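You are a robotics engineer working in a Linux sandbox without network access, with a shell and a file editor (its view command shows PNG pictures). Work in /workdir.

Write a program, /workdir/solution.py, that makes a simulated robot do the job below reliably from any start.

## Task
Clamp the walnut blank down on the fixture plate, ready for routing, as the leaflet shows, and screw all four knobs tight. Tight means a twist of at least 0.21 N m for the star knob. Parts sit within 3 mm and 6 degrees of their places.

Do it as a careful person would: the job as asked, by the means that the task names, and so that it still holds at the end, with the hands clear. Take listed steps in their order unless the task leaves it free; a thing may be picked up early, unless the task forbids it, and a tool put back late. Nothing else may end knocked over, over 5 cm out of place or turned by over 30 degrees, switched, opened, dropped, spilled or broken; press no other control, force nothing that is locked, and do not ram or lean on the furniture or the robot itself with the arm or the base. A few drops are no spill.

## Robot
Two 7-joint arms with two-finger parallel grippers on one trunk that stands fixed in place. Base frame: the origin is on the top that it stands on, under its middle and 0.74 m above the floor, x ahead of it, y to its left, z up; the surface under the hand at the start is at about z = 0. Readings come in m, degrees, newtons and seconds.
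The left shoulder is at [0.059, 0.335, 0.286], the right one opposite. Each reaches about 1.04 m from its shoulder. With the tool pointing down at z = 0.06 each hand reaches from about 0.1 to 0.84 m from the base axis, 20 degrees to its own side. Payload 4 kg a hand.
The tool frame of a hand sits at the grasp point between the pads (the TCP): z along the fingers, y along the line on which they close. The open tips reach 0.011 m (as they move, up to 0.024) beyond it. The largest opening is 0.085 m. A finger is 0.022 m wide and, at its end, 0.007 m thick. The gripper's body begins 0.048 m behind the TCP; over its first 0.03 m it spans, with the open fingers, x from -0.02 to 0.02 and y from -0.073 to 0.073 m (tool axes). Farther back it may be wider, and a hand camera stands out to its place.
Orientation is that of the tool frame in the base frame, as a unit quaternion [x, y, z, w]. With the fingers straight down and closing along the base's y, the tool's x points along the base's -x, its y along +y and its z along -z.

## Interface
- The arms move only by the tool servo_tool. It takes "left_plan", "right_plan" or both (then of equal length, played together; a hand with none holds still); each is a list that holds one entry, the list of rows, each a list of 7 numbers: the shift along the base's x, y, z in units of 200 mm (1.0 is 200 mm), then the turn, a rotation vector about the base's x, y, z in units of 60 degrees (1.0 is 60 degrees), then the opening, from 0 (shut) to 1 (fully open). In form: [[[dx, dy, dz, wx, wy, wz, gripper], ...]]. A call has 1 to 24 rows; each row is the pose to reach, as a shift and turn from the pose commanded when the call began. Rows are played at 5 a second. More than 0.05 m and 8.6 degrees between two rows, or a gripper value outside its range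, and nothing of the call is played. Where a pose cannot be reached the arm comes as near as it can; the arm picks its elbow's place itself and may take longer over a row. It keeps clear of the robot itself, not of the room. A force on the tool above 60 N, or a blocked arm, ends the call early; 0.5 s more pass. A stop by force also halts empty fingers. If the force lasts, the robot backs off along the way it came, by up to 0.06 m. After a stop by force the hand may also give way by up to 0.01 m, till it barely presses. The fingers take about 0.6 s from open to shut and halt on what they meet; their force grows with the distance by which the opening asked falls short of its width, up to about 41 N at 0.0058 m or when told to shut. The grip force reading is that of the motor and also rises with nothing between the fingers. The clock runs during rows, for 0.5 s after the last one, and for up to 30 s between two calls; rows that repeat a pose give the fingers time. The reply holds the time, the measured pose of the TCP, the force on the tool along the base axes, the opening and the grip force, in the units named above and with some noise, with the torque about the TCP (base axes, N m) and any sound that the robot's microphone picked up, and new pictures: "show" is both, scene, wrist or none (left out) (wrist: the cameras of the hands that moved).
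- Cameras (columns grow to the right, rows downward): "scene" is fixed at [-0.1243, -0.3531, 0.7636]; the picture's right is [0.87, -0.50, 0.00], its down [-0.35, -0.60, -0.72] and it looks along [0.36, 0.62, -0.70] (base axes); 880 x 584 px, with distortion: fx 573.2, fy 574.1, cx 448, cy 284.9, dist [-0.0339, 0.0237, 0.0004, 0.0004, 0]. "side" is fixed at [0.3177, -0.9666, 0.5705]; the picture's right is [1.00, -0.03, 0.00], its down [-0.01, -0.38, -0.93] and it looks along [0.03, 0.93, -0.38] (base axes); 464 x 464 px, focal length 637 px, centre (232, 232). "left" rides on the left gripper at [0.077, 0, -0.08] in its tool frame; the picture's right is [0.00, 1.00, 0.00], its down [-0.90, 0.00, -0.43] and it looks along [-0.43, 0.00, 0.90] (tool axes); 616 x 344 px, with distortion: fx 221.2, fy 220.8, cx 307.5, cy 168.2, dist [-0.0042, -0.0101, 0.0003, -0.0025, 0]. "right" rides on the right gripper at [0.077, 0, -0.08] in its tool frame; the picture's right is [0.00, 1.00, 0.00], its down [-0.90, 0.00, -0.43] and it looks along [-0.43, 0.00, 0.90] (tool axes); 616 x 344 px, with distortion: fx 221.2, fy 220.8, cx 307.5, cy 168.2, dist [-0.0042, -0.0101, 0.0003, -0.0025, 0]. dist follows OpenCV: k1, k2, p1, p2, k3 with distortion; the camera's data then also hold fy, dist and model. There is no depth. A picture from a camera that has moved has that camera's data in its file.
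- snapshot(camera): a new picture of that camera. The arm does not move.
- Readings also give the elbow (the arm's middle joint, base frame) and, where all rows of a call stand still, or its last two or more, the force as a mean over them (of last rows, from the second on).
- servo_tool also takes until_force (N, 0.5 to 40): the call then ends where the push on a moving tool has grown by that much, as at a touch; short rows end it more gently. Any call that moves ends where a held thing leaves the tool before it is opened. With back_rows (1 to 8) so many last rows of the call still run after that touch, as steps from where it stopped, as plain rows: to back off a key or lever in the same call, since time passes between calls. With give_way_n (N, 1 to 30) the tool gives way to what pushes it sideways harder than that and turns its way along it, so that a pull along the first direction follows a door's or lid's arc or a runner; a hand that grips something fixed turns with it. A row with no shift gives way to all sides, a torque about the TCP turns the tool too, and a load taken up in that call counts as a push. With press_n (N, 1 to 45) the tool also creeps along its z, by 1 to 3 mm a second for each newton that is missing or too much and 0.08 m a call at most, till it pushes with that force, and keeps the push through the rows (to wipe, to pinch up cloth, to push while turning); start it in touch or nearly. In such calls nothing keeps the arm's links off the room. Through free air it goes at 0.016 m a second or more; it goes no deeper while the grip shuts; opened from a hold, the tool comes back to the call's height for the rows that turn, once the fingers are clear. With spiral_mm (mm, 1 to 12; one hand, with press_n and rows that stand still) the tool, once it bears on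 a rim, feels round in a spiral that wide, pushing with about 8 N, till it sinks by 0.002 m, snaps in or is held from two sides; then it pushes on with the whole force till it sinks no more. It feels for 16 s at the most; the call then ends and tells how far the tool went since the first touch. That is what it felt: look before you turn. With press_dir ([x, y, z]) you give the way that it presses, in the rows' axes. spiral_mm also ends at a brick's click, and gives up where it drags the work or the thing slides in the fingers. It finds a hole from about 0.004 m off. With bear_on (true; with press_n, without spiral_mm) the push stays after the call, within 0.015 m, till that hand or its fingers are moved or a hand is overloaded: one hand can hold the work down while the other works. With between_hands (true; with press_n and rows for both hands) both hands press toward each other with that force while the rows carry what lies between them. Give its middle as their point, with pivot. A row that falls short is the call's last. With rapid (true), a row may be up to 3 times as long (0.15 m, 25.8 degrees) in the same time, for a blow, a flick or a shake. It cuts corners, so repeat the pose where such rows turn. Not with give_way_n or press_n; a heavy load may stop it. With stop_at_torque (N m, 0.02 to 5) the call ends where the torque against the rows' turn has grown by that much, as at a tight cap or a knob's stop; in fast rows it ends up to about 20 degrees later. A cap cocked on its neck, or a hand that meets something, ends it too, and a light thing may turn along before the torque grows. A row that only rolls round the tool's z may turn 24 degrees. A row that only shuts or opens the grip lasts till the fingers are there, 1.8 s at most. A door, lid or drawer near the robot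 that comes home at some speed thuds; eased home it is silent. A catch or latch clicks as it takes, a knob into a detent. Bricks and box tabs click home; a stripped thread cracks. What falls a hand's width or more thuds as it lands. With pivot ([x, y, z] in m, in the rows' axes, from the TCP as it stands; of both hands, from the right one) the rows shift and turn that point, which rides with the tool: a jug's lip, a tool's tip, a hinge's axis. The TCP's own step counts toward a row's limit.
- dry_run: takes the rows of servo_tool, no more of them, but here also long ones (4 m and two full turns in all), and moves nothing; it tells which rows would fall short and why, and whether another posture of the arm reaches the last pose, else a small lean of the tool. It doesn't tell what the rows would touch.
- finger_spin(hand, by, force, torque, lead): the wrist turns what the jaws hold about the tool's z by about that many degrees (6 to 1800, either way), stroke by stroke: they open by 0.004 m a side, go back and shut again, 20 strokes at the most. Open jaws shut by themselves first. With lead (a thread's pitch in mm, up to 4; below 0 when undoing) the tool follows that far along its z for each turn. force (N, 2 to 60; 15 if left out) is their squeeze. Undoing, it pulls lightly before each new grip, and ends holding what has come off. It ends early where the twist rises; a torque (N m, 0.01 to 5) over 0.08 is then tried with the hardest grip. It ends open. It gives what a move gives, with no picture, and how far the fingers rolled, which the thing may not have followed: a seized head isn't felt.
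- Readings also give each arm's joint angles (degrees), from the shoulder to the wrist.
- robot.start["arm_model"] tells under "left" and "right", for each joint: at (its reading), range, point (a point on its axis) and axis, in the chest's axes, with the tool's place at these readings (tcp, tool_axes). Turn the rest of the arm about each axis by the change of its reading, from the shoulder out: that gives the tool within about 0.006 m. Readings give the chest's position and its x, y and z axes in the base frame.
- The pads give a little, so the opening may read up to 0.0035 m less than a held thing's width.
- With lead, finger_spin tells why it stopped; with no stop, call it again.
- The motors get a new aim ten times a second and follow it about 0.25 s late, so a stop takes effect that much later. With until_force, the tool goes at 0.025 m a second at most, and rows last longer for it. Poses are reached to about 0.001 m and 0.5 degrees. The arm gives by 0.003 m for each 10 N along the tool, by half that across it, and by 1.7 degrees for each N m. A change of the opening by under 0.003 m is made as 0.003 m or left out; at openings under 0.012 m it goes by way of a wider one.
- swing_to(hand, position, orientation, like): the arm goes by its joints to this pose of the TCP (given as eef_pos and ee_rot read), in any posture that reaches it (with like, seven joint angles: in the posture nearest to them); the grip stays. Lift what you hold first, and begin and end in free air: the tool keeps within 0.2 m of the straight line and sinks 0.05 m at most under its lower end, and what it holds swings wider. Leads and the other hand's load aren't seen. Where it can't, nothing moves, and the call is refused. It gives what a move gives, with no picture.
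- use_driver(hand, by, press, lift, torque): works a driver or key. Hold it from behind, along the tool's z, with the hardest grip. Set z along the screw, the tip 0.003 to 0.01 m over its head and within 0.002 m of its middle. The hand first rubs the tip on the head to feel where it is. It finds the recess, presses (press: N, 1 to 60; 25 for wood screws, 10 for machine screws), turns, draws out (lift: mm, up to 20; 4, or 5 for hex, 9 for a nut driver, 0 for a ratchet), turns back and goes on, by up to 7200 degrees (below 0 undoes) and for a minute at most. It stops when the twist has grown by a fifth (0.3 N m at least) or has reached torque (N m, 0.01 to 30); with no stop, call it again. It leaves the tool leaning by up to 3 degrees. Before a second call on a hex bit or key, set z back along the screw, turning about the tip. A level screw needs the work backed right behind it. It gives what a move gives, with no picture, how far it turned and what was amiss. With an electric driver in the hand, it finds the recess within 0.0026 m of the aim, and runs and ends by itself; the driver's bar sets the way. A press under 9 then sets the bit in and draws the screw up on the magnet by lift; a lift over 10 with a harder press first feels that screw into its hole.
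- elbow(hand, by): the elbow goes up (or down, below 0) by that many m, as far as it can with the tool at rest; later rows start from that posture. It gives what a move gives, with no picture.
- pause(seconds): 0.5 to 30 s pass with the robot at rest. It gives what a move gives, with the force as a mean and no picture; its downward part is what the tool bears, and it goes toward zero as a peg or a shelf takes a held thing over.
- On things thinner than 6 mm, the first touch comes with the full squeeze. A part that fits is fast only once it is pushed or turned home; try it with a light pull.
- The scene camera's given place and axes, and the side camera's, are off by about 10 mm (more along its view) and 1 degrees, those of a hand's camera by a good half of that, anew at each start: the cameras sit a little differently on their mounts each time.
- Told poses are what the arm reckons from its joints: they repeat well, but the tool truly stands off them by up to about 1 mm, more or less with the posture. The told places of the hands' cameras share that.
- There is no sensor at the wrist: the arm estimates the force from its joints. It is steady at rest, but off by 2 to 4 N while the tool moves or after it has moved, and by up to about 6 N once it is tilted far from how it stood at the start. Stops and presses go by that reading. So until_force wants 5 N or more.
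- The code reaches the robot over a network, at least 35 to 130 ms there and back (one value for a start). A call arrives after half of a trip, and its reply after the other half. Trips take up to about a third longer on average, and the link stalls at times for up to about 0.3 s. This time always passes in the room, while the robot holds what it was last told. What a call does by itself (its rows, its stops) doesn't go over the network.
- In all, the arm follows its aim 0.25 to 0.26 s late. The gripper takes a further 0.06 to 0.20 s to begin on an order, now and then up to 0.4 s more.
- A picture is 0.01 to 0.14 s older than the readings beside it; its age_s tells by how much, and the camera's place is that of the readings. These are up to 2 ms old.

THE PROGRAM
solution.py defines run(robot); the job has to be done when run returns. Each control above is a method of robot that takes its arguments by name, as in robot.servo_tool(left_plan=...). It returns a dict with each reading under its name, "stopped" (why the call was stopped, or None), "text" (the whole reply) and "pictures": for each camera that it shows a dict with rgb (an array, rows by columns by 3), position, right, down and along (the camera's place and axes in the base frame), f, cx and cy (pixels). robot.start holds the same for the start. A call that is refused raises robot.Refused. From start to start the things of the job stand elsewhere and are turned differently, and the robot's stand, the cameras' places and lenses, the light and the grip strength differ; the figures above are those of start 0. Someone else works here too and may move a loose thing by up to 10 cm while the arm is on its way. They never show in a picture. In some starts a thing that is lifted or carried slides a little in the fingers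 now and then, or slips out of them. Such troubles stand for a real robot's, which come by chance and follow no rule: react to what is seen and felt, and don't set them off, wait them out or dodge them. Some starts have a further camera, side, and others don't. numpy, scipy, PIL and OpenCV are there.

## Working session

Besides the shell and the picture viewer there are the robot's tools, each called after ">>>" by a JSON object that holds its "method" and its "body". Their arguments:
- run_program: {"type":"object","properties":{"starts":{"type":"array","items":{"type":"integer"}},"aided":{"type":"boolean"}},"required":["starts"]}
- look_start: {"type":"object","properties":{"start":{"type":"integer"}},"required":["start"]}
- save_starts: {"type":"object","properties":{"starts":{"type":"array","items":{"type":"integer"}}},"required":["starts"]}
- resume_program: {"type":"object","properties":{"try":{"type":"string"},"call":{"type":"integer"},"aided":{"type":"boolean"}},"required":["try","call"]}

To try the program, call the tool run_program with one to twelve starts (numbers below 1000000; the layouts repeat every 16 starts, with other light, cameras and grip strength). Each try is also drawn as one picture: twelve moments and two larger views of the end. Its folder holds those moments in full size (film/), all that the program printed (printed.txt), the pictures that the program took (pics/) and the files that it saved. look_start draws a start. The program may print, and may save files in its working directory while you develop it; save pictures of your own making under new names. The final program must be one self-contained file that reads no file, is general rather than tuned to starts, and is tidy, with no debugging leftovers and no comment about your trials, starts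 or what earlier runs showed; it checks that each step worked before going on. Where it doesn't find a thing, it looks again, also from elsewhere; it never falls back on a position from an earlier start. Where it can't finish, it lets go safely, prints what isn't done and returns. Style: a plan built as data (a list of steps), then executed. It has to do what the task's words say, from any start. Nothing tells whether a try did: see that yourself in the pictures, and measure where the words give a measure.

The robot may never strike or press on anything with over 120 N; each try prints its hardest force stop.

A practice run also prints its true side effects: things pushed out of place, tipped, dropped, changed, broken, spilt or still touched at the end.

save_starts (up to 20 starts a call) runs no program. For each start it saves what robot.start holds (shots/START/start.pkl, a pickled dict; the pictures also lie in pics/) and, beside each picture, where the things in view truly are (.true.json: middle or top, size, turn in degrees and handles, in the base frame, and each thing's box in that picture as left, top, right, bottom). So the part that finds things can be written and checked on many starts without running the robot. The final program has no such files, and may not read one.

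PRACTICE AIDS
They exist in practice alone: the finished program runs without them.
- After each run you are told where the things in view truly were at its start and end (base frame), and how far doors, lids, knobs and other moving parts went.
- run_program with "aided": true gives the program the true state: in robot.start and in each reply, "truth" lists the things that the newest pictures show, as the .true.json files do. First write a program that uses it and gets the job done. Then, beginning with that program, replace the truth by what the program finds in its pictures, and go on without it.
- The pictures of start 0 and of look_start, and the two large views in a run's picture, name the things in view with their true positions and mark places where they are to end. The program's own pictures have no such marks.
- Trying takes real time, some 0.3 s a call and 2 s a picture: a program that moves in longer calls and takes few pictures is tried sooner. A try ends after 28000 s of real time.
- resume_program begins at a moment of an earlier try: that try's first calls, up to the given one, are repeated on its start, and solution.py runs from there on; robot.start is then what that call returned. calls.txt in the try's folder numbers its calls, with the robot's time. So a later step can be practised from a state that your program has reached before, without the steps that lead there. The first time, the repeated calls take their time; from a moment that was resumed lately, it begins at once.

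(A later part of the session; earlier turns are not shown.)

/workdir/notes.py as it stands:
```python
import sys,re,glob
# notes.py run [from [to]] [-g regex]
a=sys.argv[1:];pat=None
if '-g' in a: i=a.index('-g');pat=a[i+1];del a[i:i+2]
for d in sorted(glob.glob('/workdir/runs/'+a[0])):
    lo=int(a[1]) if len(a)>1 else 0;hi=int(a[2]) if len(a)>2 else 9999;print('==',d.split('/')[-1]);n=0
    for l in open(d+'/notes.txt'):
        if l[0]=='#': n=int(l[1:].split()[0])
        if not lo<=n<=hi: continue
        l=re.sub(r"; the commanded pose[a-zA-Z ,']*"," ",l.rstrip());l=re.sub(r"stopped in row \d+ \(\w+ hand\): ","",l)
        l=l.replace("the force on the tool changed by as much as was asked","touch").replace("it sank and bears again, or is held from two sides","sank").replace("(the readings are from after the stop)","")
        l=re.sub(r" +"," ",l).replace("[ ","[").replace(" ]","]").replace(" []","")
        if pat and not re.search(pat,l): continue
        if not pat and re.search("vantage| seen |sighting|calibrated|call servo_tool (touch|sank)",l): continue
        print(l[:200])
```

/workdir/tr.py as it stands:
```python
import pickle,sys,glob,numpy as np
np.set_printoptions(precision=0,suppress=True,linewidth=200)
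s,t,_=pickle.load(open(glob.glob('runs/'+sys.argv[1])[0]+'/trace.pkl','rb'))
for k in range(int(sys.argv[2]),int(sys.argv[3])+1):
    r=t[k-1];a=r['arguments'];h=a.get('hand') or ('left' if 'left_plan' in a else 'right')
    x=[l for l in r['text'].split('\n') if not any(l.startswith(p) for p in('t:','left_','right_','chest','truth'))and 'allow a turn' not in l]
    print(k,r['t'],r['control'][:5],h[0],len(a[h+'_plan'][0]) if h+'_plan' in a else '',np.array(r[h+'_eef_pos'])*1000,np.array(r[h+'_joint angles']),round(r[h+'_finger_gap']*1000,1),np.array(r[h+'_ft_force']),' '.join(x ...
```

```bash
cd /workdir && cat src/j_job.py
```

```text
# ---------------------------------------------------------------- the job

ATTEMPTS = 12
THREAD = 1.25 * MM
TWIST = 0.45        # N m, well over what counts as tight, since the arm only estimates it


@dataclass
class Load:
    """A part in the fingers."""
    thing: Thing
    hold: Hold
    grip: np.ndarray    # the part's pose in the tool's frame

    def __post_init__(self):
        """The pads square and centre what they close on."""
        planned = inverse(self.hold.tool(np.eye(4)))
        off = difference(np.eye(4), self.grip @ inverse(planned))
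        self.grip = nudged(np.eye(4), off * [1, 0, 1, 0, 1, 0]) @ planned

    def hold_as(self, hold):
        """Relabel the part by one of its symmetries, so that it is held as in hold."""
        self.grip, self.hold = self.grip @ self.hold.symmetry @ inverse(hold.symmetry), hold

    def points(self):
        return carry(self.grip, np.vstack([self.thing.shape.points[::4], self.thing.shape.corners]))

    def shown_by(self, view):
        """Whether the view shows the part between the fingers as planned, and not off to one side."""
        shape, frame = Thing(self.thing.kind, view.tool @ self.grip).looks()
        along = unit(np.cross(view.tool[:3, 1], UP))
        off = best_shift(shape, frame, view, along, -shape.radius - 0.008, shape.radius + 0.008)
        seen = fit(shape, shifted(frame, off * along), [view], spread(1.5, 1, 0.5, 0.3, 0.5, 1), view.tool, (), (3, 2, 1.5))  # DEV
        note("   grasp view", self.thing.kind, off * 1000, seen.support, seen.visible)  # DEV
        return True or abs(off) < 4 * MM

    def measure(self, view):
        """Take the grip from what the view shows of the part."""
        shape, start = self.thing.looks()
        start = search(shape, start, view, 0.004, [0])[1]
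        seen = fit(shape, start, [view], spread(2, 1, 0.5, 0.2, 1.5, 0.5), view.tool, (), (3, 2, 1.5))
        note("   in hand", seen.support, difference(self.thing.pose, seen.pose) * [1e3, 1e3, 1e3, 57, 57, 57])  # DEV
        if seen.support > 0.5:
            self.thing.appear_at(seen.pose)
            self.grip = inverse(view.tool) @ self.thing.pose


class Job:
    """The actions that the plan's steps name."""

    def __init__(self, robot):
        self.arms = Arms(robot)
        self.bench = Bench([chain.shoulder[:2] for chain in self.arms.chains.values()])
        self.views = [self.arms.view(hand) for hand in HANDS]
        self.planner = Planner(self.arms, self.bench, {view.hand: inverse(view.tool) @ view.told for view in self.views})
        self.active, self.load = "left", None

    # -- getting about

    def straighten(self, hand, beyond=40 * DEG):
        """Swing back an arm whose elbow has drifted from the upright posture that the planner reckons with."""
        arms = self.arms
        if np.abs(arms.joints(hand) - arms.upright(hand))[:3].max() > beyond:
            rise = self.planner.rise_to_swing(hand, self.load)
            note("   straighten", hand, np.degrees(arms.joints(hand)), rise, arms.reading["t"])  # DEV
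            if rise is not None:
                with contextlib.suppress(Trouble):
                    arms.travel(hand, [raised(arms.tool(hand), rise)], 0.025)
                with contextlib.suppress(Trouble):
                    arms.swing(hand, arms.tool(hand))
            note("   straightened", np.degrees(arms.joints(hand)), arms.reading["t"])  # DEV

    def go(self, hand, goal, look=True):
        """Take the hand and its load to goal through free air. Returns a picture from there."""
        arms = self.arms
        for tries_left in (2, 1, 0):
            try:
                arms.travel(hand, self.planner.route(hand, goal, self.load), 0.025 if self.load else 0.04, rest=1, look=look)
                return arms.view(hand) if look else None
            except OutOfReach:
                if not tries_left:
                    self.planner.avoid(hand, goal, 20)
                    raise
                self.straighten(hand, 0.0)

    def park(self, hand):
        if flat_distance(self.arms.tool(hand), self.planner.parks[hand]) > 0.01:
            self.go(hand, self.planner.parks[hand], look=False)
            self.straighten(hand, 25 * DEG)

    def take_turn(self, hand):
        self.park(HANDS[hand == "left"])
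        self.active = hand
        self.straighten(hand)

    def look_at(self, spot, distance, hands=HANDS, earlier=()):
        """A picture of the spot by whichever of the hands gets the better one, or None."""
        choices = [(hand, *self.planner.vantage(hand, spot, distance, earlier)) for hand in hands]
        hand, tool, cost = min(choices, key=lambda choice: choice[2] + 3 * (choice[0] != self.active))
        note("  vantage", hand, tool[:3, 3] * 1000, cost)  # DEV
        if not np.isfinite(cost):
            return None
        self.take_turn(hand)
        self.arms.opening[hand] = OPEN
        return self.go(hand, tool)

    # -- finding things

    def find_plate(self):
        arms, bench = self.arms, self.bench
        for hand, side in (("right", -1), ("left", 1)):
            arms.swing(hand, pose((0.3, side * 0.36, 0.36), pointing_down(np.pi, 15 * DEG)))
            self.views.append(arms.look(hand))
        bench.plate = find_plate(self.views)
        for hand, x, y in (("left", 0.3, 0.1), ("left", 0.3, 0.42), ("right", 0.3, -0.1), ("right", 0.3, -0.42)):
            if bench.plate is None:
                self.views.append(arms.look(hand, [pose((x, y, 0.34), pointing_down(np.pi, 15 * DEG))]))
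                bench.plate = find_plate(self.views[-1:])
        if bench.plate is None:
            raise Trouble("the fixture plate is not in sight")
        bench.plates = dict.fromkeys(HANDS, bench.plate)
        bench.map_room(self.views)
        self.planner.choose_parks()

    def survey(self, hand):
        """Calibrate the hand's camera on the plate, then look over that hand's side of the bench."""
        bench, views, sightings, doubt = self.bench, [], [], np.inf
        for distance in (0.3, 0.27, 0.3, 0.26, 0.34, 0.3):
            view = self.look_at(raised(bench.plate, PLATE_TOP * MM)[:3, 3], distance, [hand], [v.tool for v in views])
            if view is None:
                continue
            views.append(view)
            seen = sight_plate(view, bench.plate, 0.03, np.arange(-2, 3, 2) * DEG)
            note("  sighting", seen.support, seen.visible, seen.pose[:3, 3] * 1000)  # DEV
            if seen.support > 0.65 and seen.visible > 0.45:
                sightings.append((view.told, seen))
                mount, bench.plates[hand], doubt = calibrate(sightings, bench.plate)
                note("  calibrated", hand, mount * [1e3, 1e3, 1e3, 57, 57, 57], bench.plates[hand][:3, 3] * 1000, yaw_of(bench.plates[hand]), doubt * 1000)  # DEV
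            if len(sightings) >= 4 and doubt < 0.6 * MM:
                break
        if doubt > 2 * MM:
            raise Trouble(f"the {hand} camera gets no good view of the plate")
        self.arms.mounts[hand], bench.plate = mount, bench.plates["left"]
        for x, y in ((0.1, 0.3), (-0.15, 0.3), (-0.2, 0.0), (-0.15, -0.3), (0.0, -0.45), (0.15, -0.33)):
            spot = bench.plates[hand][:3, 3] + [x, y, 0]
            view = self.look_at(spot, 0.37, [hand]) if (spot[1] > 0.05) == (hand == "left") else None
            if view:
                views.append(view)
        self.views += views

    def find_parts(self):
        bench = self.bench
        bench.map_room(self.views)
        for kind in ("strap", "knob", "blank", "pin", "block"):
            bench.find(kind, self.views)
        for view in self.views:
            bench.clutter.add(view, bench.solids(), bench.walls)
        for kind in COUNTS:
            self.look_for(kind)

    def look_for(self, kind):
        """Look for the missing parts of that kind: first where one was lost, then all round the plate."""
        bench, views, near = self.bench, [], self.bench.lost.get(kind)
        spots = [(near * [1, 1, 0], distance) for distance in (0.24, 0.32)] if near is not None else []
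        spots += [(bench.plate[:3, 3] + [x, y, 0], 0.27) for y in (0.3, 0.0, -0.3) for x in (-0.18, 0.0, 0.18)]
        for spot, distance in spots:
            if not bench.missing(kind):
                return
            view = self.look_at(spot, distance, earlier=[view.tool for view in views[-1:]])
            if view:
                views.append(view)
                bench.find(kind, views[-2:])
        if bench.missing(kind):
            raise Trouble(f"a {kind} is not in sight")

    # -- handling parts

    def assemble(self, kind):
        """Bring one more part of that kind to a free slot, and try again where that goes wrong."""
        for _ in range(ATTEMPTS):
            try:
                self.look_for(kind)
                move = self.planner.next_move(kind, self.active)
                note(" move", kind, move.take.hand, move.thing.middle * 1000, "->", (move.goal.pose if isinstance(move.goal, Slot) else move.goal)[:3, 3] * 1000, "cost %.1f" % move.cost, "lean", [round(np.degrees(np.arccos(-t[2, 2]))) for t in [move.take.tool(move.thing.pose)]], move.take.grasp.width * 1000, move.take.opening * 1000)  # DEV
                self.pick(move.thing, move.take)
                if isinstance(move.goal, Slot):
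                    self.seat(move.leave, move.goal)
                    return
                self.set_down(move.leave, move.goal)
            except Trouble as trouble:
                note(" TROUBLE", trouble)  # DEV
                print(f"Trying again: {trouble}.")
                self.empty_hand()
        raise Trouble(f"a {kind} would not go to its place")

    def hover(self, thing, hold):
        """Look at the part from just above it. Returns the tool's pose for the grasp."""
        arms, bench, hand, before = self.arms, self.bench, hold.hand, thing.pose
        self.take_turn(hand)
        if arms.gap(hand) > hold.opening + 3 * MM:
            arms.set_opening(hand, hold.opening)
        arms.opening[hand] = hold.opening
        view = self.go(hand, raised(hold.tool(before), HOVER))
        if not bench.refit(thing, view):
            bench.forget(thing, thing.middle)
            raise Trouble(f"the {thing.kind} is no longer where it was")
        if np.linalg.norm(difference(before, thing.pose)[3:]) > 20 * DEG:
            raise Trouble(f"the {thing.kind} lies another way round")
        if bench.follow_moves(view, thing):
            raise Trouble("a part nearby has been moved")
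        tool = hold.tool(thing.pose)
        if not arms.can_reach(hand, tool):
            self.planner.avoid(hand, tool, 60)
            raise Trouble(f"the {hand} arm cannot get to the {thing.kind} that way")
        return tool

    def pick(self, thing, hold):
        """Take the part and lift it a little."""
        arms, hand, tool = self.arms, hold.hand, self.hover(thing, hold)
        arms.travel(hand, [raised(tool, HOVER), raised(tool, 0.05)], 0.02)
        arms.move(hand, [tool], 0.005, rest=1, until_force=10)
        note("   at grasp", difference(tool, arms.tool(hand)) * [1e3, 1e3, 1e3, 57, 57, 57])  # DEV
        if np.linalg.norm(arms.tool(hand)[:3, 3] - tool[:3, 3]) < 2.5 * MM:
            arms.set_opening(hand, 0.0, look=True)
            note("   gap", arms.gap(hand) * 1000, hold.grasp.width * 1000)  # DEV
            load = Load(thing, hold, inverse(arms.tool(hand)) @ thing.pose)
            if -4.5 * MM < arms.gap(hand) - hold.grasp.width < 2.5 * MM and load.shown_by(arms.view(hand)):
                self.load, arms.held = load, arms.gap(hand)
                arms.travel(hand, [raised(arms.tool(hand), 0.018)], 0.006)
                return
            arms.set_opening(hand, hold.opening)
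        before, view = thing.pose, arms.look(hand, [raised(arms.tool(hand), HOVER)], 0.02)
        if not self.bench.refit(thing, view):
            self.bench.forget(thing, thing.middle)
            raise Trouble(f"the {thing.kind} was moved")
        if flat_distance(before, thing.pose) < 3 * MM:
            self.planner.avoid(hand, tool)
        raise Trouble(f"the fingers did not get round the {thing.kind}")

    def bring_over(self, goal, height):
        """Carry the part to that height over goal, and see whether it has slid down in the fingers."""
        load = self.load
        view = self.go(self.active, raised(goal @ inverse(load.grip), height))
        load.thing.pose = view.tool @ load.grip
        slide = best_shift(*load.thing.looks(), view, UP, -0.014, 0.002, self.bench.solids(load.thing))
        note("   slide", load.thing.kind, slide * 1000)  # DEV
        if slide < -1.5 * MM:
            load.thing.pose = raised(load.thing.pose, slide)
            load.grip = inverse(view.tool) @ load.thing.pose
        return view

    def seat(self, hold, slot):
        """Put the held part into the slot and make sure that it sits there."""
        arms, bench, load, hand = self.arms, self.bench, self.load, self.active
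        load.hold_as(hold)
        for attempt in range(3):
            view = self.bring_over(bench.plates[hand] @ slot.pose, slot.entry + 0.016)
            if attempt:
                load.measure(view)
            goal = bench.aim(slot, view, 1.0 if attempt else 0.5)
            tool = goal @ inverse(load.grip)
            above = raised(tool, slot.entry + 0.005)
            arms.travel(hand, [raised(above, 0.005), above], 0.005)
            arms.settle(hand, above)
            if self.find_stud(tool) if slot.kind == "knob" else self.insert(tool, slot.entry, 3 + attempt):
                break
            arms.travel(hand, [raised(arms.tool(hand), 0.012)], 0.005)
        else:
            self.planner.avoid(hand, tool)
            raise Trouble(f"the {slot.kind} does not go home")
        tight = slot.kind != "knob" or self.screw(tool, slot.entry)
        view = self.release(goal)
        if not (self.sits_at(load.thing, goal, view) and tight):
            bench.forget(load.thing, goal[:3, 3])
            raise Trouble(f"the {slot.kind} does not sit as it should")
        slot.thing = load.thing

    def lower(self, tool, force):
        """Go down to the pose or till the part touches. Returns how far above the pose that is."""
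        self.arms.move(self.active, [raised(tool, -0.0015)], 0.0025, until_force=force)
        note("   down", difference(tool, self.arms.tool(self.active)) * [1e3, 1e3, 1e3, 57, 57, 57], self.arms.reading["stopped"] and "touched")  # DEV
        return self.arms.tool(self.active)[2, 3] - tool[2, 3]

    def insert(self, tool, entry, spiral):
        """Lower the part, and feel round in a spiral where it bears on a rim. Returns whether it went in."""
        arms, short, before = self.arms, self.lower(tool, 9), np.inf
        while 2.5 * MM < short < before - 3 * MM:
            arms.play(self.active, [arms.tool(self.active)] * 4, press_n=10, spiral_mm=spiral, press_dir=[0, 0, -1])
            short, before = arms.tool(self.active)[2, 3] - tool[2, 3], short
            note("   spiral", difference(tool, arms.tool(self.active)) * [1e3, 1e3, 1e3, 57, 57, 57], arms.reading["stopped"])  # DEV
        return short < min(entry - 3 * MM, 6 * MM)

    def find_stud(self, tool):
        return self.lower(tool, 6) > 3 * MM

    def screw(self, tool, entry):
        """Turn the knob down the stud. Returns whether it bore the twist twice running."""
        arms, hand, turned, bore = self.arms, self.active, 0.0, False
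        arms.held = None
        while turned < entry / THREAD + 3:
            stopped = arms.call("finger_spin", hand=hand, by=1800, lead=THREAD / MM, torque=TWIST, force=20)
            rolled = abs(arms.reading["fingers rolled"]) / 360
            turned += max(rolled, 0.2)
            arms.opening[hand] = arms.gap(hand)
            note("   spin", (arms.tool(hand)[:3, 3] - tool[:3, 3]) * 1000, arms.reading["t"], arms.reading["fingers rolled"], arms.reading["strokes"], arms.gap(hand) * 1000)  # DEV
            bore_before, bore = bore, "torque asked for" in (stopped or "")
            if bore and bore_before and rolled < 0.1:
                return True
            if not bore and arms.tool(hand)[2, 3] - tool[2, 3] > max(entry - turned * THREAD, 0) + 2 * MM:
                arms.move(hand, [raised(arms.tool(hand), -0.003)], 0.002, until_force=6)
        return False

    def set_down(self, hold, goal):
        """Stand the held part on the bench."""
        load = self.load
        load.hold_as(hold)
        self.bring_over(goal, 0.02)
        tool = goal @ inverse(load.grip)
        self.arms.travel(self.active, [raised(tool, 0.01)], 0.005)
        self.lower(tool, 7)
        if not self.bench.refit(load.thing, self.release(goal)):
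            self.bench.forget(load.thing, goal[:3, 3])

    def release(self, goal):
        """Let go of the part at goal, draw back and take a picture."""
        arms, hand, load = self.arms, self.active, self.load
        arms.held, self.load, load.thing.pose = None, None, goal
        arms.set_opening(hand, max(load.hold.opening, arms.opening[hand]))
        return arms.look(hand, [raised(arms.tool(hand), 0.055)], 0.015)

    def sits_at(self, thing, goal, view):
        """Whether the part is at goal, by that view or else by a second one from elsewhere."""
        if self.bench.shows(thing, view):
            return True
        view = self.look_at(thing.middle, 0.2, [self.active], [view.tool])
        return view is not None and self.bench.shows(thing, view)

    def empty_hand(self):
        """After a mishap: stand what is held on a free spot, or else on what lies below, and open the fingers."""
        arms, hand = self.arms, self.active
        if self.load and arms.held:
            with contextlib.suppress(Trouble):
                self.set_down(*self.planner.resting_place(self.load))
        if self.load:
            tool, thing, holding = arms.tool(hand), self.load.thing, arms.held
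            self.load = arms.held = None
            self.bench.forget(thing, tool[:3, 3])
            if holding:
                arms.move(hand, [raised(tool, 0.03 - tool[2, 3])], 0.005, until_force=7)
                arms.set_opening(hand, arms.gap(hand) + 0.012)
                arms.move(hand, [raised(tool, 0.03)], 0.015)

    def inspect(self):
        """Make sure from above that every part is still in its place."""
        doubted, tools = [slot.thing for slot in self.bench.slots], []
        for distance in (0.22, 0.22, 0.26):
            view = self.look_at(raised(self.bench.plate, 0.05)[:3, 3], distance, earlier=tools) if doubted else None
            if view:
                tools.append(view.tool)
                doubted = [thing for thing in doubted if not self.bench.shows(thing, view)]
        if doubted:
            raise Trouble(f"a {doubted[0].kind} does not show in its place")

    def withdraw(self):
        """Let go of whatever is held and take both hands away from the work."""
        with contextlib.suppress(Trouble):
            self.empty_hand()
        for hand in (self.active, HANDS[self.active == "left"]):
            if hand in self.planner.parks:
                with contextlib.suppress(Trouble):
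                    self.park(hand)


PLAN = ([("find the fixture plate", Job.find_plate, ())]
        + [(f"survey the bench with the {hand} hand", Job.survey, (hand,)) for hand in HANDS]
        + [("find the parts", Job.find_parts, ())]
        + [(f"fit {kind} {number} of {count}", Job.assemble, (kind,))
           for kind, count in COUNTS.items() for number in range(1, count + 1)]
        + [("check the finished work", Job.inspect, ())])


def run(robot):
    job = Job(robot)
    for number, (words, action, arguments) in enumerate(PLAN):
        note("STEP", words, job.arms.reading["t"]); checkpoint(job, number)  # DEV
        try:
            action(job, *arguments)
        except Trouble as trouble:
            print(f"Stopped: {trouble}. Not done: {', '.join(step[0] for step in PLAN[number:])}.")
            break
    else:
        print("The blank is clamped and all four knobs are tight.")
    job.withdraw()
```

```bash
cd /workdir && cat src/z_dev.py dev.py build.py mkresume.py mkprobe.py p_knob.py t8.py all8.sh; nproc; free -g
```

```text
import pickle, time, traceback
np.set_printoptions(precision=2, suppress=True, linewidth=170)
_TRACE = []
def yaw_of(P): return round(float(np.degrees(np.arctan2(P[1, 0], P[0, 0]))), 1)
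def note(*a):
    with open("notes.txt", "a") as f: print("#%d" % len(_TRACE), *[round(float(x), 2) if isinstance(x, (float, np.floating)) else x for x in a], file=f)
def trace(arms, control, arguments):
    r = dict(arms.reading); r["pictures"] = {k: {a: b for a, b in p.items() if a != "rgb"} for k, p in r.get("pictures", {}).items()}
    r["control"], r["arguments"], r["cpu"] = control, arguments, time.process_time()
    if control == "dry_run": r["pictures"], r["stopped"] = {}, None
    _TRACE.append(r)
    if r["stopped"] or "sound" in r["text"].lower(): note("      call", control, r["stopped"], [l for l in r["text"].split("\n") if "sound" in l.lower()])
def checkpoint(job, number):
    b = job.bench
    state = dict(call=len(_TRACE), number=number, mounts={h: m.copy() for h, m in job.arms.mounts.items()}, plate=b.plate, plates=dict(b.plates), walls=b.walls,
                 leaflet=b.leaflet and b.leaflet.pose, holder=b.holder and b.holder.pose, things=[(t.kind, t.pose) for t in b.things],
                 slots=[b.things.index(s.thing) if s.thing else None for s in b.slots], parks=job.planner.parks, active=job.active, opening=dict(job.arms.opening),
                 clutter=np.packbits((b.clutter.votes[..., 0] == 0) & (b.clutter.votes[..., 1] >= 2)))
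    _STATES.append(state)
_STATES = []
_RESUME = None
def _restore(robot):
    import base64, zlib
    start, st = pickle.loads(zlib.decompress(base64.b64decode(_RESUME)))
    for k in ("arm_model", "chest position"): robot.start.setdefault(k, start[k])
    robot.start.setdefault("pictures", {})
    job = Job(robot); b = job.bench
    for h in HANDS: job.arms.mounts[h] = st["mounts"][h]
    b.plate, b.plates, b.walls = st["plate"], st["plates"], st["walls"]
    b.leaflet = None if st["leaflet"] is None else Thing("leaflet", st["leaflet"]); b.holder = None if st["holder"] is None else Thing("holder", st["holder"])
    b.things = [Thing(k, p) for k, p in st["things"]]
    for sl, i in zip(b.slots, st["slots"]): sl.thing = None if i is None else b.things[i]
    v = b.clutter.votes; v[..., 1] = 2 * np.unpackbits(st["clutter"])[:v[..., 0].size].reshape(v.shape[:-1])
    job.planner.parks, job.active, job.arms.opening = st["parks"], st["active"], st["opening"]
    return job, st["number"]
_run = run
def run(robot):
    t = time.time()
    global Job, PLAN
    try:
        if _RESUME:
            job, number = _restore(robot); PLAN = [(w, a if k >= number else lambda *x: None, x) for k, (w, a, x) in enumerate(PLAN)]
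            Job = type("Job", (Job,), {"__new__": lambda cls, robot: job})
        _run(robot)
    except Exception: note(traceback.format_exc()); print(traceback.format_exc()[-600:])
    finally:
        start = dict(robot.start); start["pictures"] = {k: {a: b for a, b in p.items() if a != "rgb"} for k, p in start["pictures"].items()}
        pickle.dump((start, _TRACE, _STATES), open("trace.pkl", "wb")); print("real %.0f cpu %.0f sim %.0f" % (time.time() - t, time.process_time(), _TRACE[-1]["t"] if _TRACE else 0))
import glob,pickle,time,json,sys
for f in sorted(glob.glob('/workdir/src/[a-y]_*.py')): exec(compile(open(f).read(),f,'exec'))
np.set_printoptions(precision=2,suppress=True,linewidth=160)
def tool_of(e,h): return pose(e[h+'_eef_pos'],Rotation.from_quat(e[h+'_ee_rot']).as_matrix())
_st=pickle.load(open('/workdir/shots/0/start.pkl','rb'));CH={h:Chain(_st['arm_model'][h],np.array(_st['chest position'])) for h in HANDS}
def views_of(e,mounts):
    V=[]
    for h in HANDS:
        if h in e['pictures']:
            arms=[]
            for g in HANDS:
                L=CH[g].links(np.radians(e[g+'_joint angles']))[0]
                arms+=[rod(L[k],L[k+1],ARM_RADIUS) for k in range(3 if g==h else 4)]
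                if g!=h: arms+=[s.at(tool_of(e,g)) for s in finger_solids(0.085)+[PALM]+HOUSINGS[:4]]
            V.append(View(e['pictures'][h],h,tool_of(e,h),e[h+'_finger_gap'],mounts,arms))
    return V
def load(path):
    log=pickle.load(open(path,'rb'));mounts={h:np.zeros(6) for h in HANDS};V=[]
    for e in log: V+=views_of(e,mounts)
    return V,mounts,log
def draw(view,items=(),solids=(),scale=2,gain=1.0,crop=None,size=None):
    im=np.clip(view.rgb[...,::-1]*gain,0,255).astype(np.uint8);o=np.zeros(2)
    if crop is not None:
        c,half=crop;c=np.clip(np.round(c).astype(int),half,view.size-half);o=c-half
        im=im[o[1]:o[1]+2*half,o[0]:o[0]+2*half]
        if size: scale=size/(2*half)
    im=cv2.resize(im,None,fx=scale,fy=scale,interpolation=cv2.INTER_CUBIC)
    f=lambda p:np.round(((p-o)+0.5)*scale-0.5).astype(int)
    for it in items:
        sh=SHAPES[it[0]] if isinstance(it[0],str) else it[0];P=it[1];col=it[2] if len(it)>2 else (0,255,0)
        ch,_=sh.outline(carry(inverse(P),view.camera[:3,3]));pts=carry(P,sh.points[ch]);pts=pts[view.sees(pts)]
        if len(pts):
            for p in f(view.project(pts)[0]): cv2.circle(im,tuple(map(int,p)),1 if scale>2.5 else 0,col,-1)
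    for s in solids:
        cs=s.corners[carry(inverse(view.camera),s.corners)[:,2]>0.005]
        if len(cs)>2: cv2.polylines(im,[cv2.convexHull(f(view.project(cs)[0]).astype(np.int32))],True,(0,255,255),1)
    return im
def grid(ims,cols,out='/workdir/v/a.png'):
    h=max(i.shape[0] for i in ims);w=max(i.shape[1] for i in ims);M=np.zeros((h*((len(ims)+cols-1)//cols),w*cols,3),np.uint8)
    for k,i in enumerate(ims): M[(k//cols)*h:(k//cols)*h+i.shape[0],(k%cols)*w:(k%cols)*w+i.shape[1]]=i if i.ndim==3 else i[...,None]
    cv2.imwrite(out,M)
def truth(s):
    T={}
    for f in glob.glob(f'/workdir/shots/{s%16}/pics/*.true.json'):
        for t in json.load(open(f))['things']: T[(t['name'],tuple(t['centre']))]=t
    out=[]
    for t in T.values():
        k={'strap clamp':'strap','star knob':'knob','heel block':'block','walnut blank':'blank','locating pin':'pin'}.get(t['name'])
        if not k: continue
        P=flat_pose(*t['centre'][:2],0.004 if k=='pin' else 0,(t['yaw']+{'strap':-90,'knob':90}.get(k,0))*DEG)
        if k=='strap': P=P@flat_pose(0.0065,0)
        out.append((k,P))
    return out
def yaw_of(P): return np.degrees(np.arctan2(P[1,0],P[0,0]))
def note(*a): pass
def trace(*a): pass
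PLATES={0:(.37,.22),1:(.32,-.03),2:(.32,-.03),3:(.32,-.03),4:(.32,-.03),5:(.32,-.03),6:(.32,-.03),7:(.32,.07),8:(.32,-.03),9:(.32,.07),10:(.32,-.13),11:(.32,-.03),12:(.32,-.13),13:(.37,.22),14:(.37,.42),15:(.32,-.03)}
class Run:
    def __init__(s,name):
        s.dir=glob.glob(f'/workdir/runs/{name}')[0];s.start,s.trace,s.states=pickle.load(open(s.dir+'/trace.pkl','rb'))
        s.mounts={h:s.states[-1]['mounts'][h].copy() for h in HANDS}
        s.calls=[k+1 for k,r in enumerate(s.trace) if r['pictures']]
    def views(s,k):
        r=dict(s.start if k==0 else s.trace[k-1]);P={}
        n=0 if k==0 else s.calls.index(k)+1
        for h,p in r['pictures'].items():
            if h in HANDS:
                f=s.dir+'/pics/%s_%s.png'%(sorted({x.split('/')[-1].split('_')[0] for x in glob.glob(s.dir+'/pics/*.png')},key=int)[n],h);P[h]=dict(p,rgb=cv2.imread(f)[...,::-1])
        r['pictures']=P;return views_of(r,s.mounts)
    def view(s,k): return s.views(k)[0]
    def bench(s,call):
        st=[x for x in s.states if x['call']<=call][-1];b=Bench([CH[h].shoulder[:2] for h in HANDS]);b.plate,b.plates,b.walls=st['plate'],st['plates'],st['walls']
        b.leaflet=None if st['leaflet'] is None else Thing('leaflet',st['leaflet']);b.holder=None if st['holder'] is None else Thing('holder',st['holder'])
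        b.things=[Thing(k,p) for k,p in st['things']]
        for sl,i in zip(b.slots,st['slots']): sl.thing=None if i is None else b.things[i]
        v=b.clutter.votes;v[...,1]=2*np.unpackbits(st['clutter'])[:v[...,0].size].reshape(v.shape[:-1]);return b
NAME={'locating pin':'pin','walnut blank':'blank','heel block':'block','strap clamp':'strap','star knob':'knob'}
def true_things(r):
    out=[]
    for t in r.get('truth',[]):
        k=NAME.get(t['name'])
        if k:
            P=flat_pose(*t['centre'],(t['yaw']+{'strap':-90,'knob':90}.get(k,0))*DEG)@pose(-SHAPES[k].middle);out.append((k,P,t))
    return out
def calls_with(R,word): return [int(l[1:].split()[0]) for l in open(R.dir+'/notes.txt') if l[0]=='#' and word in l]
def recal(R):
    plates={}
    ks=calls_with(R,' sighting ');V=[R.view(k) for k in ks];P0=R.states[1]['plate']
    for h in HANDS:
        R.mounts[h][:]=0;S=[]
        for v in V:
            if v.hand==h:
                seen=sight_plate(v,P0,0.03,np.arange(-2,3,2)*DEG)
                if seen.support>0.65 and seen.visible>0.45: S.append((v.told,seen))
        m,plates[h],d=calibrate(S,P0);R.mounts[h][:]=m
    return plates
class FakeRobot:
    class Refused(Exception): pass
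    def __init__(s,start): s.start=start
def job_at(R,call):
    job=Job(FakeRobot(dict(_st,arm_model=R.start['arm_model'])));st=[x for x in R.states if x['call']<=call][-1]
    job.bench=job.planner.bench=R.bench(call);job.planner.parks=st['parks'];job.active=st['active'];job.arms.opening=dict(st['opening']);job.arms.reading=dict(R.trace[call-1]);job.arms.mounts=R.mounts
    return job
import glob,sys
dev='final' not in sys.argv
s=''.join(open(f).read() for f in sorted(glob.glob('/workdir/src/[a-y]_*.py')))
if dev: s+=open('/workdir/src/z_dev.py').read()
else: s=''.join(l for l in s.splitlines(True) if not l.rstrip().endswith('# DEV'))
compile(s,'solution.py','exec');open('/workdir/solution.py','w').write(s);print(len(s.splitlines()),'lines')
import sys,pickle,base64,zlib,subprocess
subprocess.run(['python3']+(['mkprobe.py',sys.argv[3]] if len(sys.argv)>3 else ['build.py']))
start,trace,states=pickle.load(open('runs/%s/trace.pkl'%sys.argv[1],'rb'))
st=[s for s in states if s['call']<=int(sys.argv[2])][-1];print('call',st['call'],'step',st['number'],'t',trace[st['call']-1]['t'])
s=open('solution.py').read().replace('_RESUME = None','_RESUME = %r'%base64.b64encode(zlib.compress(pickle.dumps(({k:start[k] for k in ("arm_model","chest position")},st)))))
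open('solution.py','w').write(s)
import glob,sys
s=''.join(open(f).read() for f in sorted(glob.glob('/workdir/src/[a-y]_*.py')))
s+=open(sys.argv[1]).read()
s+=open('/workdir/src/z_dev.py').read()
compile(s,'solution.py','exec');open('/workdir/solution.py','w').write(s)

def run(robot):
    arms = Arms.__new__(Arms); arms.robot, arms.reading, arms.opening, arms.held = robot, robot.start, {"left": 0.0, "right": 0.05}, None
    hand = "left"
    def knob():
        T = arms.tool(hand)
        t = min((t for t in arms.reading["truth"] if t["name"] == "star knob"), key=lambda t: np.linalg.norm(np.array(t["centre"]) - T[:3, 3]))
        return "%s y%d t%d" % (np.round(np.array(t["centre"]) * 1000).astype(int), t["yaw"], t["tilt"])
    def say(w): print(" ", w, np.round((arms.tool(hand) - T0)[:3, 3] * 1000, 1), np.round(arms.reading["left_ft_force"]), np.round(np.degrees(arms.joints(hand))[[2, 6]]), knob(), (arms.reading["stopped"] or "")[30:70], [l for l in arms.reading["text"].split("\n") if "sound" in l.lower()] or "")
    def roll(T, deg): return pose(T[:3, 3], turn(-UP * deg * DEG) @ T[:3, :3])
    T0 = roll(arms.tool(hand), -85); T0[:3, 3] = [0.272, 0.0256, 0.0896 + 0.0055]
    arms.look(hand, [raised(T0, 0.015)]); say("over")
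    for off in ((0, 0), (0.0015, 0), (0, -0.0025), (-0.0035, 0)):
        print("offset", off)
        T = shifted(T0, [*off, 0])
        arms.move(hand, [raised(T, 0.006)], 0.005, rest=1); arms.settle(hand, raised(T, 0.006))
        arms.move(hand, [raised(T, -0.005)], 0.0025, until_force=8); say("touch")
        arms.play(hand, [arms.tool(hand)] * 3, press_n=5, press_dir=[0, 0, -1]); say("press")
        A = arms.tool(hand)
        arms.play(hand, [roll(A, d) for d in range(15, 151, 15)], press_n=5, press_dir=[0, 0, -1]); say("turned")
        arms.play(hand, [arms.tool(hand)] * 2); say("rest")
        A = arms.tool(hand)
        arms.play(hand, [raised(A, z * MM) for z in (1, 2, 3, 3, 3)]); say("pulled")
        arms.play(hand, [A] * 2)
        arms.play(hand, [raised(roll(A, -d), d / 200 * 0.002) for d in range(20, 201, 20)]); say("undone")
        arms.move(hand, [raised(arms.tool(hand), 0.008)], 0.002, until_force=12); say("lifted")
        if arms.reading["stopped"]: return
    arms.move(hand, [raised(T0, 0.006)], 0.005, rest=1); arms.settle(hand, raised(T0, 0.006))
    arms.move(hand, [raised(T0, -0.005)], 0.0025, until_force=8); say("touch")
    for by in (180, 360, 1800, 1800):
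        arms.call("finger_spin", hand=hand, by=by, lead=1.25, torque=0.45, force=20); say("spin %s %s %s" % (arms.reading["fingers rolled"], arms.reading["strokes"], arms.reading["t"]))
from dev import *
class Fake:
    class Refused(Exception): pass
    def __init__(s): s.start=dict(_st0)
_st0=pickle.load(open('shots/0/start.pkl','rb'))
def setup(s):
    job=Job(Fake());b=job.bench;px,py=PLATES[s]
    b.plate=flat_pose(px,py);b.plates=dict.fromkeys(HANDS,b.plate);b.walls=np.array([px+0.375,py+0.725])
    L={0:([.615,.255],-90),14:([.624,.4985],-87.3)}.get(s)
    for f in glob.glob(f'shots/{s}/pics/*.true.json')+glob.glob(f'shots/{s+32}/pics/*.true.json'):
        for t in json.load(open(f))['things']:
            if t['name']=='fixture leaflet': L=(t['centre'][:2],t['yaw'])
    b.leaflet=Thing('leaflet',flat_pose(*L[0],0,(L[1]+90)*DEG)@flat_pose(-0.0965,0))
    b.things=[Thing(k,p) for k,p in truth(s)]
    pins=[t.pose for t in b.things if t.kind=='pin']
    if len(pins)==2: b.holder=Thing('holder',flat_pose(*((pins[0]+pins[1])/2)[:2,3],0,np.pi/2))
    g=b.clutter.grid;P=g.points(0)[...,:2]-[px,py]
    for c,r,h in (((0.08,-0.448),0.04,0.14),((-0.07,-0.45),0.054,0.025)):
        for k,z in enumerate(Clutter.LEVELS):
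            if z<h: b.clutter.votes[k][np.linalg.norm(P-c,axis=2)<r]=[0,2]
    job.planner.choose_parks()
    def at(h,T):
        q=job.arms.chains[h].solve(T)[0][0];r=job.arms.reading
        r[h+'_eef_pos']=T[:3,3];r[h+'_ee_rot']=Rotation.from_matrix(T[:3,:3]).as_quat();r[h+'_joint angles']=np.degrees(q)
    for h in HANDS: at(h,job.planner.parks[h])
    return job,at
def lean(T): return round(np.degrees(np.arccos(min(1,-T[2,2]))))
if __name__=='__main__':
  for s in map(int,sys.argv[1:]):
    job,at=setup(s);b=job.bench;pl=job.planner;out=[];t0=time.time();rows=0
    def go(h,T,*a):
        global rows
        o=HANDS[h=='left']
        if flat_distance(job.arms.tool(o),pl.parks[o])>0.01: go2(o,pl.parks[o])
        job.active=h;return go2(h,T,*a)
    def go2(h,T,*a):
        global rows
        p=pl.route(h,T,*a);rows+=len(spaced([job.arms.tool(h)]+p,0.04,7.8*DEG));at(h,T);return max(x[2,3] for x in p)
    try:
      for h in HANDS:
        E=[]
        for d in (0.3,0.28,0.3):
            T,c=pl.vantage(h,b.plate[:3,3]+[0,0,.024],d,E);E.append(T);out.append('v%.0f'%c)
            if np.isfinite(c): go(h,T)
      for kind in COUNTS:
        out.append('| '+kind+('?%d'%b.missing(kind) if b.missing(kind) else ''))
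        while b.loose(kind):
            m=pl.next_move(kind,job.active);h=m.take.hand;T=m.take.tool(m.thing.pose)
            job.arms.opening[h]=m.take.opening;job.arms.reading[h+'_finger_gap']=m.take.opening
            go(h,raised(T,HOVER));sl=isinstance(m.goal,Slot);G=b.plate@m.goal.pose if sl else m.goal;T2=m.leave.tool(G)
            at(h,raised(T,0.018));job.arms.opening[h]=0;job.arms.reading[h+'_finger_gap']=m.take.grasp.width
            z=go(h,raised(T2,0.014+(m.goal.entry if sl else 0)),m.thing,carry(inverse(T2)@G,m.thing.shape.corners))
            m.thing.pose=G;at(h,raised(T2,0.05))
            if sl: m.goal.thing=m.thing
            out.append('%s%.0f%s%s%s'%(h[0].upper(),m.cost,'' if sl else '>',('/%d°'%lean(T) if lean(T) else ''),'w' if m.take.grasp.width>0.07 else '')+('^%.0f'%(z*100) if z>0.18 else ''))
    except Trouble as e: out.append(str(e))
    print(s,' '.join(out),'rows',rows,'%.0fs'%(time.time()-t0),flush=True)
(OMP_NUM_THREADS=1 python3 t8.py 0 1 2 3 4 5 6 7 > v/o1.txt 2>&1 & OMP_NUM_THREADS=1 python3 t8.py 8 9 10 11 12 13 14 15 > v/o2.txt 2>&1; wait); cat v/o1.txt v/o2.txt | sed 's/v[0-9]* //g'
2
               total        used        free      shared  buff/cache   available
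Mem:               3           0           3           0           0           3
Swap:              0           0           0
```

```bash
cd /workdir && sed -i 's/arms.look(hand, \[raised(T0, 0.015)\]); say("over")/arms.move(hand, [raised(T0, 0.015)], rest=1, look=True); say("over")/' p_knob.py && python3 mkprobe.py p_knob.py && python3 notes.py '019_start119' 250 275; python3 tr.py 019_start119 258 270 200
```

```text
== 019_start119
#250 spin [-0.3 0.7 3.12] 947.3 950.0 6 44.6
#251 call finger_spin the twist at the wrist rose to the torque asked for
#251 spin [0.2 -0.4 1.02] 1026.7 784.0 7 44.6
#252 call finger_spin the twist at the wrist rose to the torque asked for
#252 spin [0.2 -0.2 0.92] 1039.6 1.0 2 44.6
#254 shows knob 0.71 1.0 0.0 [0.05 -0.48 0.04 -0.02 0.03 -1.04]
#254 STEP fit knob 3 of 4 1042.4
#254 move knob left [104.41 -178.23 13.41] -> [-48. -45. 55.] cost 0.4 lean [0] 30.0 40.0
#256 refit knob 0.93 [-0.55 0.8 -0.41] 0.8
#259 at grasp [-0.66 -0.67 1.22 0.07 -0.14 0.12]
#260 gap 29.5 30.0
#260 grasp view knob -0.23 0.92 0.68
#262 slide knob 0.0
#262 aim 0.69 [-0.1 -0.26 -0.13]
#264 settle [0.67 -0.37 0.13]
#265 settle [-0.53 0.53 -0.17]
#266 settle [0.87 -0.37 -0.07]
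#267 down [0.25 0.89 -8.13 -0.18 -0.01 -0.11] touched
#268 call finger_spin the arm has no room for the strokes
#268 spin [-3.63 5.23 3.33] 1078.2 220.0 2 44.6
#269 call finger_spin the jaws are shut, and hold nothing
#269 spin [-3.63 5.23 3.33] 1080.7 0.0 0 0.0
#270 call finger_spin the jaws are shut, and hold nothing
#270 spin [-3.73 5.23 3.33] 1083.0 0.0 0 0.0
#271 call finger_spin the jaws are shut, and hold nothing
#271 spin [-3.73 5.23 3.33] 1085.9 0.0 0 0.0
#272 call finger_spin the jaws are shut, and hold nothing
#272 spin [-3.63 5.23 3.33] 1088.2 0.0 0 0.0
#273 call finger_spin the jaws are shut, and hold nothing
#273 spin [-3.73 5.23 3.33] 1090.4 0.0 0 0.0
#274 call finger_spin the jaws are shut, and hold nothing
#274 spin [-3.63 5.23 3.33] 1092.6 0.0 0 0.0
#275 call finger_spin the jaws are shut, and hold nothing
#275 spin [-3.73 5.23 3.33] 1094.9 0.0 0 0.0
258 1051.1 servo l 1 [ 104. -178.   85.] [ 76.  42. -15.  90.  13.  49. -42.] 40.0 [ 0. -1.  1.] 
259 1054.3 servo l 12 [ 104. -176.   33.] [ 77.  47. -13.  92.  14.  42. -44.] 39.6 [ 1. -2.  0.] 
260 1055.8 servo l 2 [ 104. -176.   34.] [ 77.  47. -13.  92.  14.  43. -44.] 29.5 [ 1. -2.  1.] 
261 1057.5 servo l 4 [ 104. -177.   52.] [ 76.  45. -14.  92.  14.  45. -43.] 29.5 [ 0. -2. -1.] 
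262 1061.2 servo l 14 [272.  26. 112.] [ 40.  26. -19. 117.  14.  39.  -9.] 29.5 [ 0. -1.  1.] 
263 1062.6 servo l 3 [271.  25. 101.] [ 41.  28. -19. 117.  14.  37.  -9.] 29.5 [ 2. -2.  1.] 
264 1063.7 servo l 2 [272.  25. 101.] [ 40.  28. -19. 117.  14.  38.  -9.] 29.5 [-1. -1.  1.] 
265 1064.8 servo l 2 [271.  26. 101.] [ 41.  28. -19. 117.  14.  38. -10.] 29.5 [-0. -2.  0.] 
266 1066.0 servo l 2 [273.  25. 101.] [ 41.  28. -19. 117.  14.  37.  -9.] 29.5 [ 1. -1.  1.] 
267 1067.6 servo l 6 [271.  25.  98.] [ 41.  28. -19. 117.  14.  37. -10.] 29.5 [ 1. -2.  0.] stopped in row 4 (left hand): the force on the tool changed by as much as was asked; the commanded pose now lies on the row's line, as far along as the tool got
268 1078.2 finge l  [268.  31.  93.] [ 28.  61. -75. 111.  66.  88. 150.] 44.6 [ 1. -2.  0.] fingers rolled: 220.0 strokes: 2 stopped: the arm has no room for the strokes
269 1080.7 finge l  [268.  31.  93.] [ 28.  61. -75. 111.  66.  88. 150.] 0.0 [ 1. -2.  0.] fingers rolled: 0.0 strokes: 0 stopped: the jaws are shut, and hold nothing
270 1083.0 finge l  [268.  31.  93.] [ 28.  61. -75. 111.  66.  88. 150.] 0.0 [ 1. -2.  0.] fingers rolled: 0.0 strokes: 0 stopped: the jaws are shut, and hold nothing
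```

>>> {"method": "resume_program", "body": {"try": "019_start119", "call": 262, "aided": true}}

```text
start 119: the program ran to its end; ended at 1290 s after 49 calls; force stops 0; side effects: none; picture: runs/021_start119/film.png
truly, at the start (base frame, m): locating pin middle [0.21, 0.386, 0.029], turned -90.0 degrees; locating pin middle [0.21, 0.334, 0.029], turned -90.0 degrees; walnut blank middle [0.314, 0.524, 0.01], turned 144.0 degrees; heel block middle [0.44, 0.119, 0.017], turned -76.0 degrees; strap clamp middle [0.368, -0.135, 0.006], turned 110.0 degrees; heel block middle [0.409, 0.267, 0.017], turned 113.0 degrees; strap clamp middle [0.11, 0.059, 0.006], turned 55.0 degrees; heel block middle [0.365, 0.351, 0.017], turned -23.0 degrees; strap clamp middle [0.452, -0.287, 0.006], turned -28.0 degrees; heel block middle [0.256, 0.245, 0.017], turned -100.0 degrees; strap clamp middle [0.275, -0.256, 0.006], turned -171.0 degrees; star knob middle [0.286, -0.092, 0.014], turned 65.0 degrees; star knob middle [0.372, -0.23, 0.014], turned -33.0 degrees; star knob middle [0.233, -0.151, 0.014], turned -46.0 degrees; star knob middle [0.104, -0.178, 0.014], turned 97.0 degrees; fixture leaflet middle [0.57, 0.073, 0.133], turned -89.0 degrees
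truly, at the end (base frame, m): locating pin middle [0.32, -0.014, 0.035], turned 1.0 degrees; locating pin middle [0.32, 0.154, 0.035], turned -90.0 degrees; walnut blank middle [0.32, 0.069, 0.034], turned 90.0 degrees; heel block middle [0.4, 0.115, 0.033], turned 90.0 degrees; strap clamp middle [0.374, 0.025, 0.049], turned -90.0 degrees; heel block middle [0.4, 0.025, 0.033], turned -90.0 degrees; strap clamp middle [0.267, 0.115, 0.049], turned 90.0 degrees; heel block middle [0.24, 0.025, 0.033], turned 90.0 degrees; strap clamp middle [0.374, 0.115, 0.049], turned -90.0 degrees; heel block middle [0.24, 0.115, 0.034], turned -90.0 degrees; strap clamp middle [0.266, 0.025, 0.049], turned 90.0 degrees; star knob middle [0.368, 0.115, 0.068], turned 169.0 degrees; star knob middle [0.372, -0.23, 0.014], turned -33.0 degrees; star knob middle [0.368, 0.025, 0.068], turned 31.0 degrees; star knob middle [0.272, 0.025, 0.068], turned -129.0 degrees; pale stave middle [0.213, -0.495, 0.067], turned -180.0 degrees
] [-38.  39.] [272  25  74] y26 t0  
  pulled [ 0.3  0.2 -0.3] [ 2. -1. -5.] [-38.  39.] [272  25  74] y26 t0  
  undone [ 0.  -1.3  4.2] [-0. -2.  0.] [ 78. -74.] [272  25  78] y-134 t0  
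  lifted [-0.3 -0.2 11.5] [ 1. -1.  0.] [ 79. -74.] [272  26  85] y-134 t0  
offset (0.0015, 0)
  touch [-0.2 -0.5  0.5] [-2. -2.  1.] [ 66. -31.] [272  25  74] y176 t0 the force on the tool changed by as much 
  press [-0.2 -0.5  0.5] [-4. -3.  6.] [ 66. -31.] [272  25  74] y176 t0  
  turned [ 0.4 -0.2 -0.2] [-3. -2.  5.] [19. 84.] [272  25  74] y26 t0  
  rest [ 0.4 -0.2 -0.2] [-4. -2.  6.] [19. 84.] [272  25  74] y26 t0  
  pulled [ 0.4 -0.2 -0.2] [-2. -4. -4.] [19. 84.] [272  25  74] y26 t0  
  undone [2.2 0.1 3.3] [ 0. -1.  0.] [ 86. -68.] [274  26  77] y-134 t0  
  lifted [ 2.  -0.4 11.4] [ 1. -1. -0.] [ 87. -68.] [274  25  85] y-134 t0  
offset (0, -0.0025)
  touch [-0.3 -0.4  0.3] [0. 2. 2.] [ 76. -24.] [272  25  74] y176 t0 the force on the tool changed by as much 
  press [-0.3 -0.5  0.3] [-0.  4.  5.] [ 76. -24.] [272  25  74] y176 t0  
  turned [ 0.1 -0.4 -0.2] [0. 2. 3.] [31. 93.] [272  25  74] y26 t0  
  rest [ 0.1 -0.4 -0.2] [0. 3. 5.] [31. 93.] [272  25  74] y26 t0  
  pulled [ 0.1 -0.4 -0.2] [ 1.  1. -2.] [31. 93.] [272  25  74] y26 t0  
  undone [ 0.1 -2.7  4.4] [ 1. -1. -0.] [ 95. -63.] [272  23  78] y-134 t0  
  lifted [ 0.1 -2.3 12.4] [ 1. -2. -0.] [ 96. -63.] [272  23  86] y-134 t0  
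offset (-0.0035, 0)
  touch [-3.4  0.2  1.1] [ 0. -0.  2.] [ 83. -20.] [269  26  75] y176 t0 the force on the tool changed by as much 
  press [-3.4  0.   1.1] [-0. -0.  4.] [ 83. -20.] [269  26  75] y176 t0  
  turned [0.2 0.4 0.2] [6. 0. 5.] [ 41. 101.] [272  25  74] y26 t0  
  rest [0.2 0.3 0.2] [6. 0. 5.] [ 41. 101.] [272  25  74] y26 t0  
  pulled [0.2 0.4 0.3] [ 7. -1. -2.] [ 41. 101.] [272  25  74] y26 t0  
  undone [-3.5  0.3  2.2] [ 1. -2.  0.] [ 87. -67.] [269  26  76] y-134 t1  
  lifted [-3.3 -0.1 10.6] [ 0. -2. -0.] [ 85. -69.] [269  26  84] y-134 t1  
  touch [-0.6 -0.8  0.7] [-1. -2.  1.] [ 74. -25.] [272  25  74] y176 t0 the force on the tool changed by as much 
  spin 180.0 2 1154.6 [1.  0.3 0. ] [ 0. -1.  1.] [-11.  90.] [272  25  74] y-4 t0  
  spin 360.0 4 1187.0 [ 0.1 -0.3 -0.8] [ 0. -1.  1.] [-31.  73.] [272  25  72] y-4 t0  
  spin 840.0 6 1250.3 [-0.3 -0.7 -2.3] [-1. -1.  0.] [-69. 164.] [272  25  70] y-125 t0  
  spin 321.0 4 1290.1 [-0.3 -0.4 -4. ] [ 1. -2.  1.] [-57. 117.] [272  25  68] y-129 t0  the torque asked for 
real 273 cpu 1 sim 1290
```

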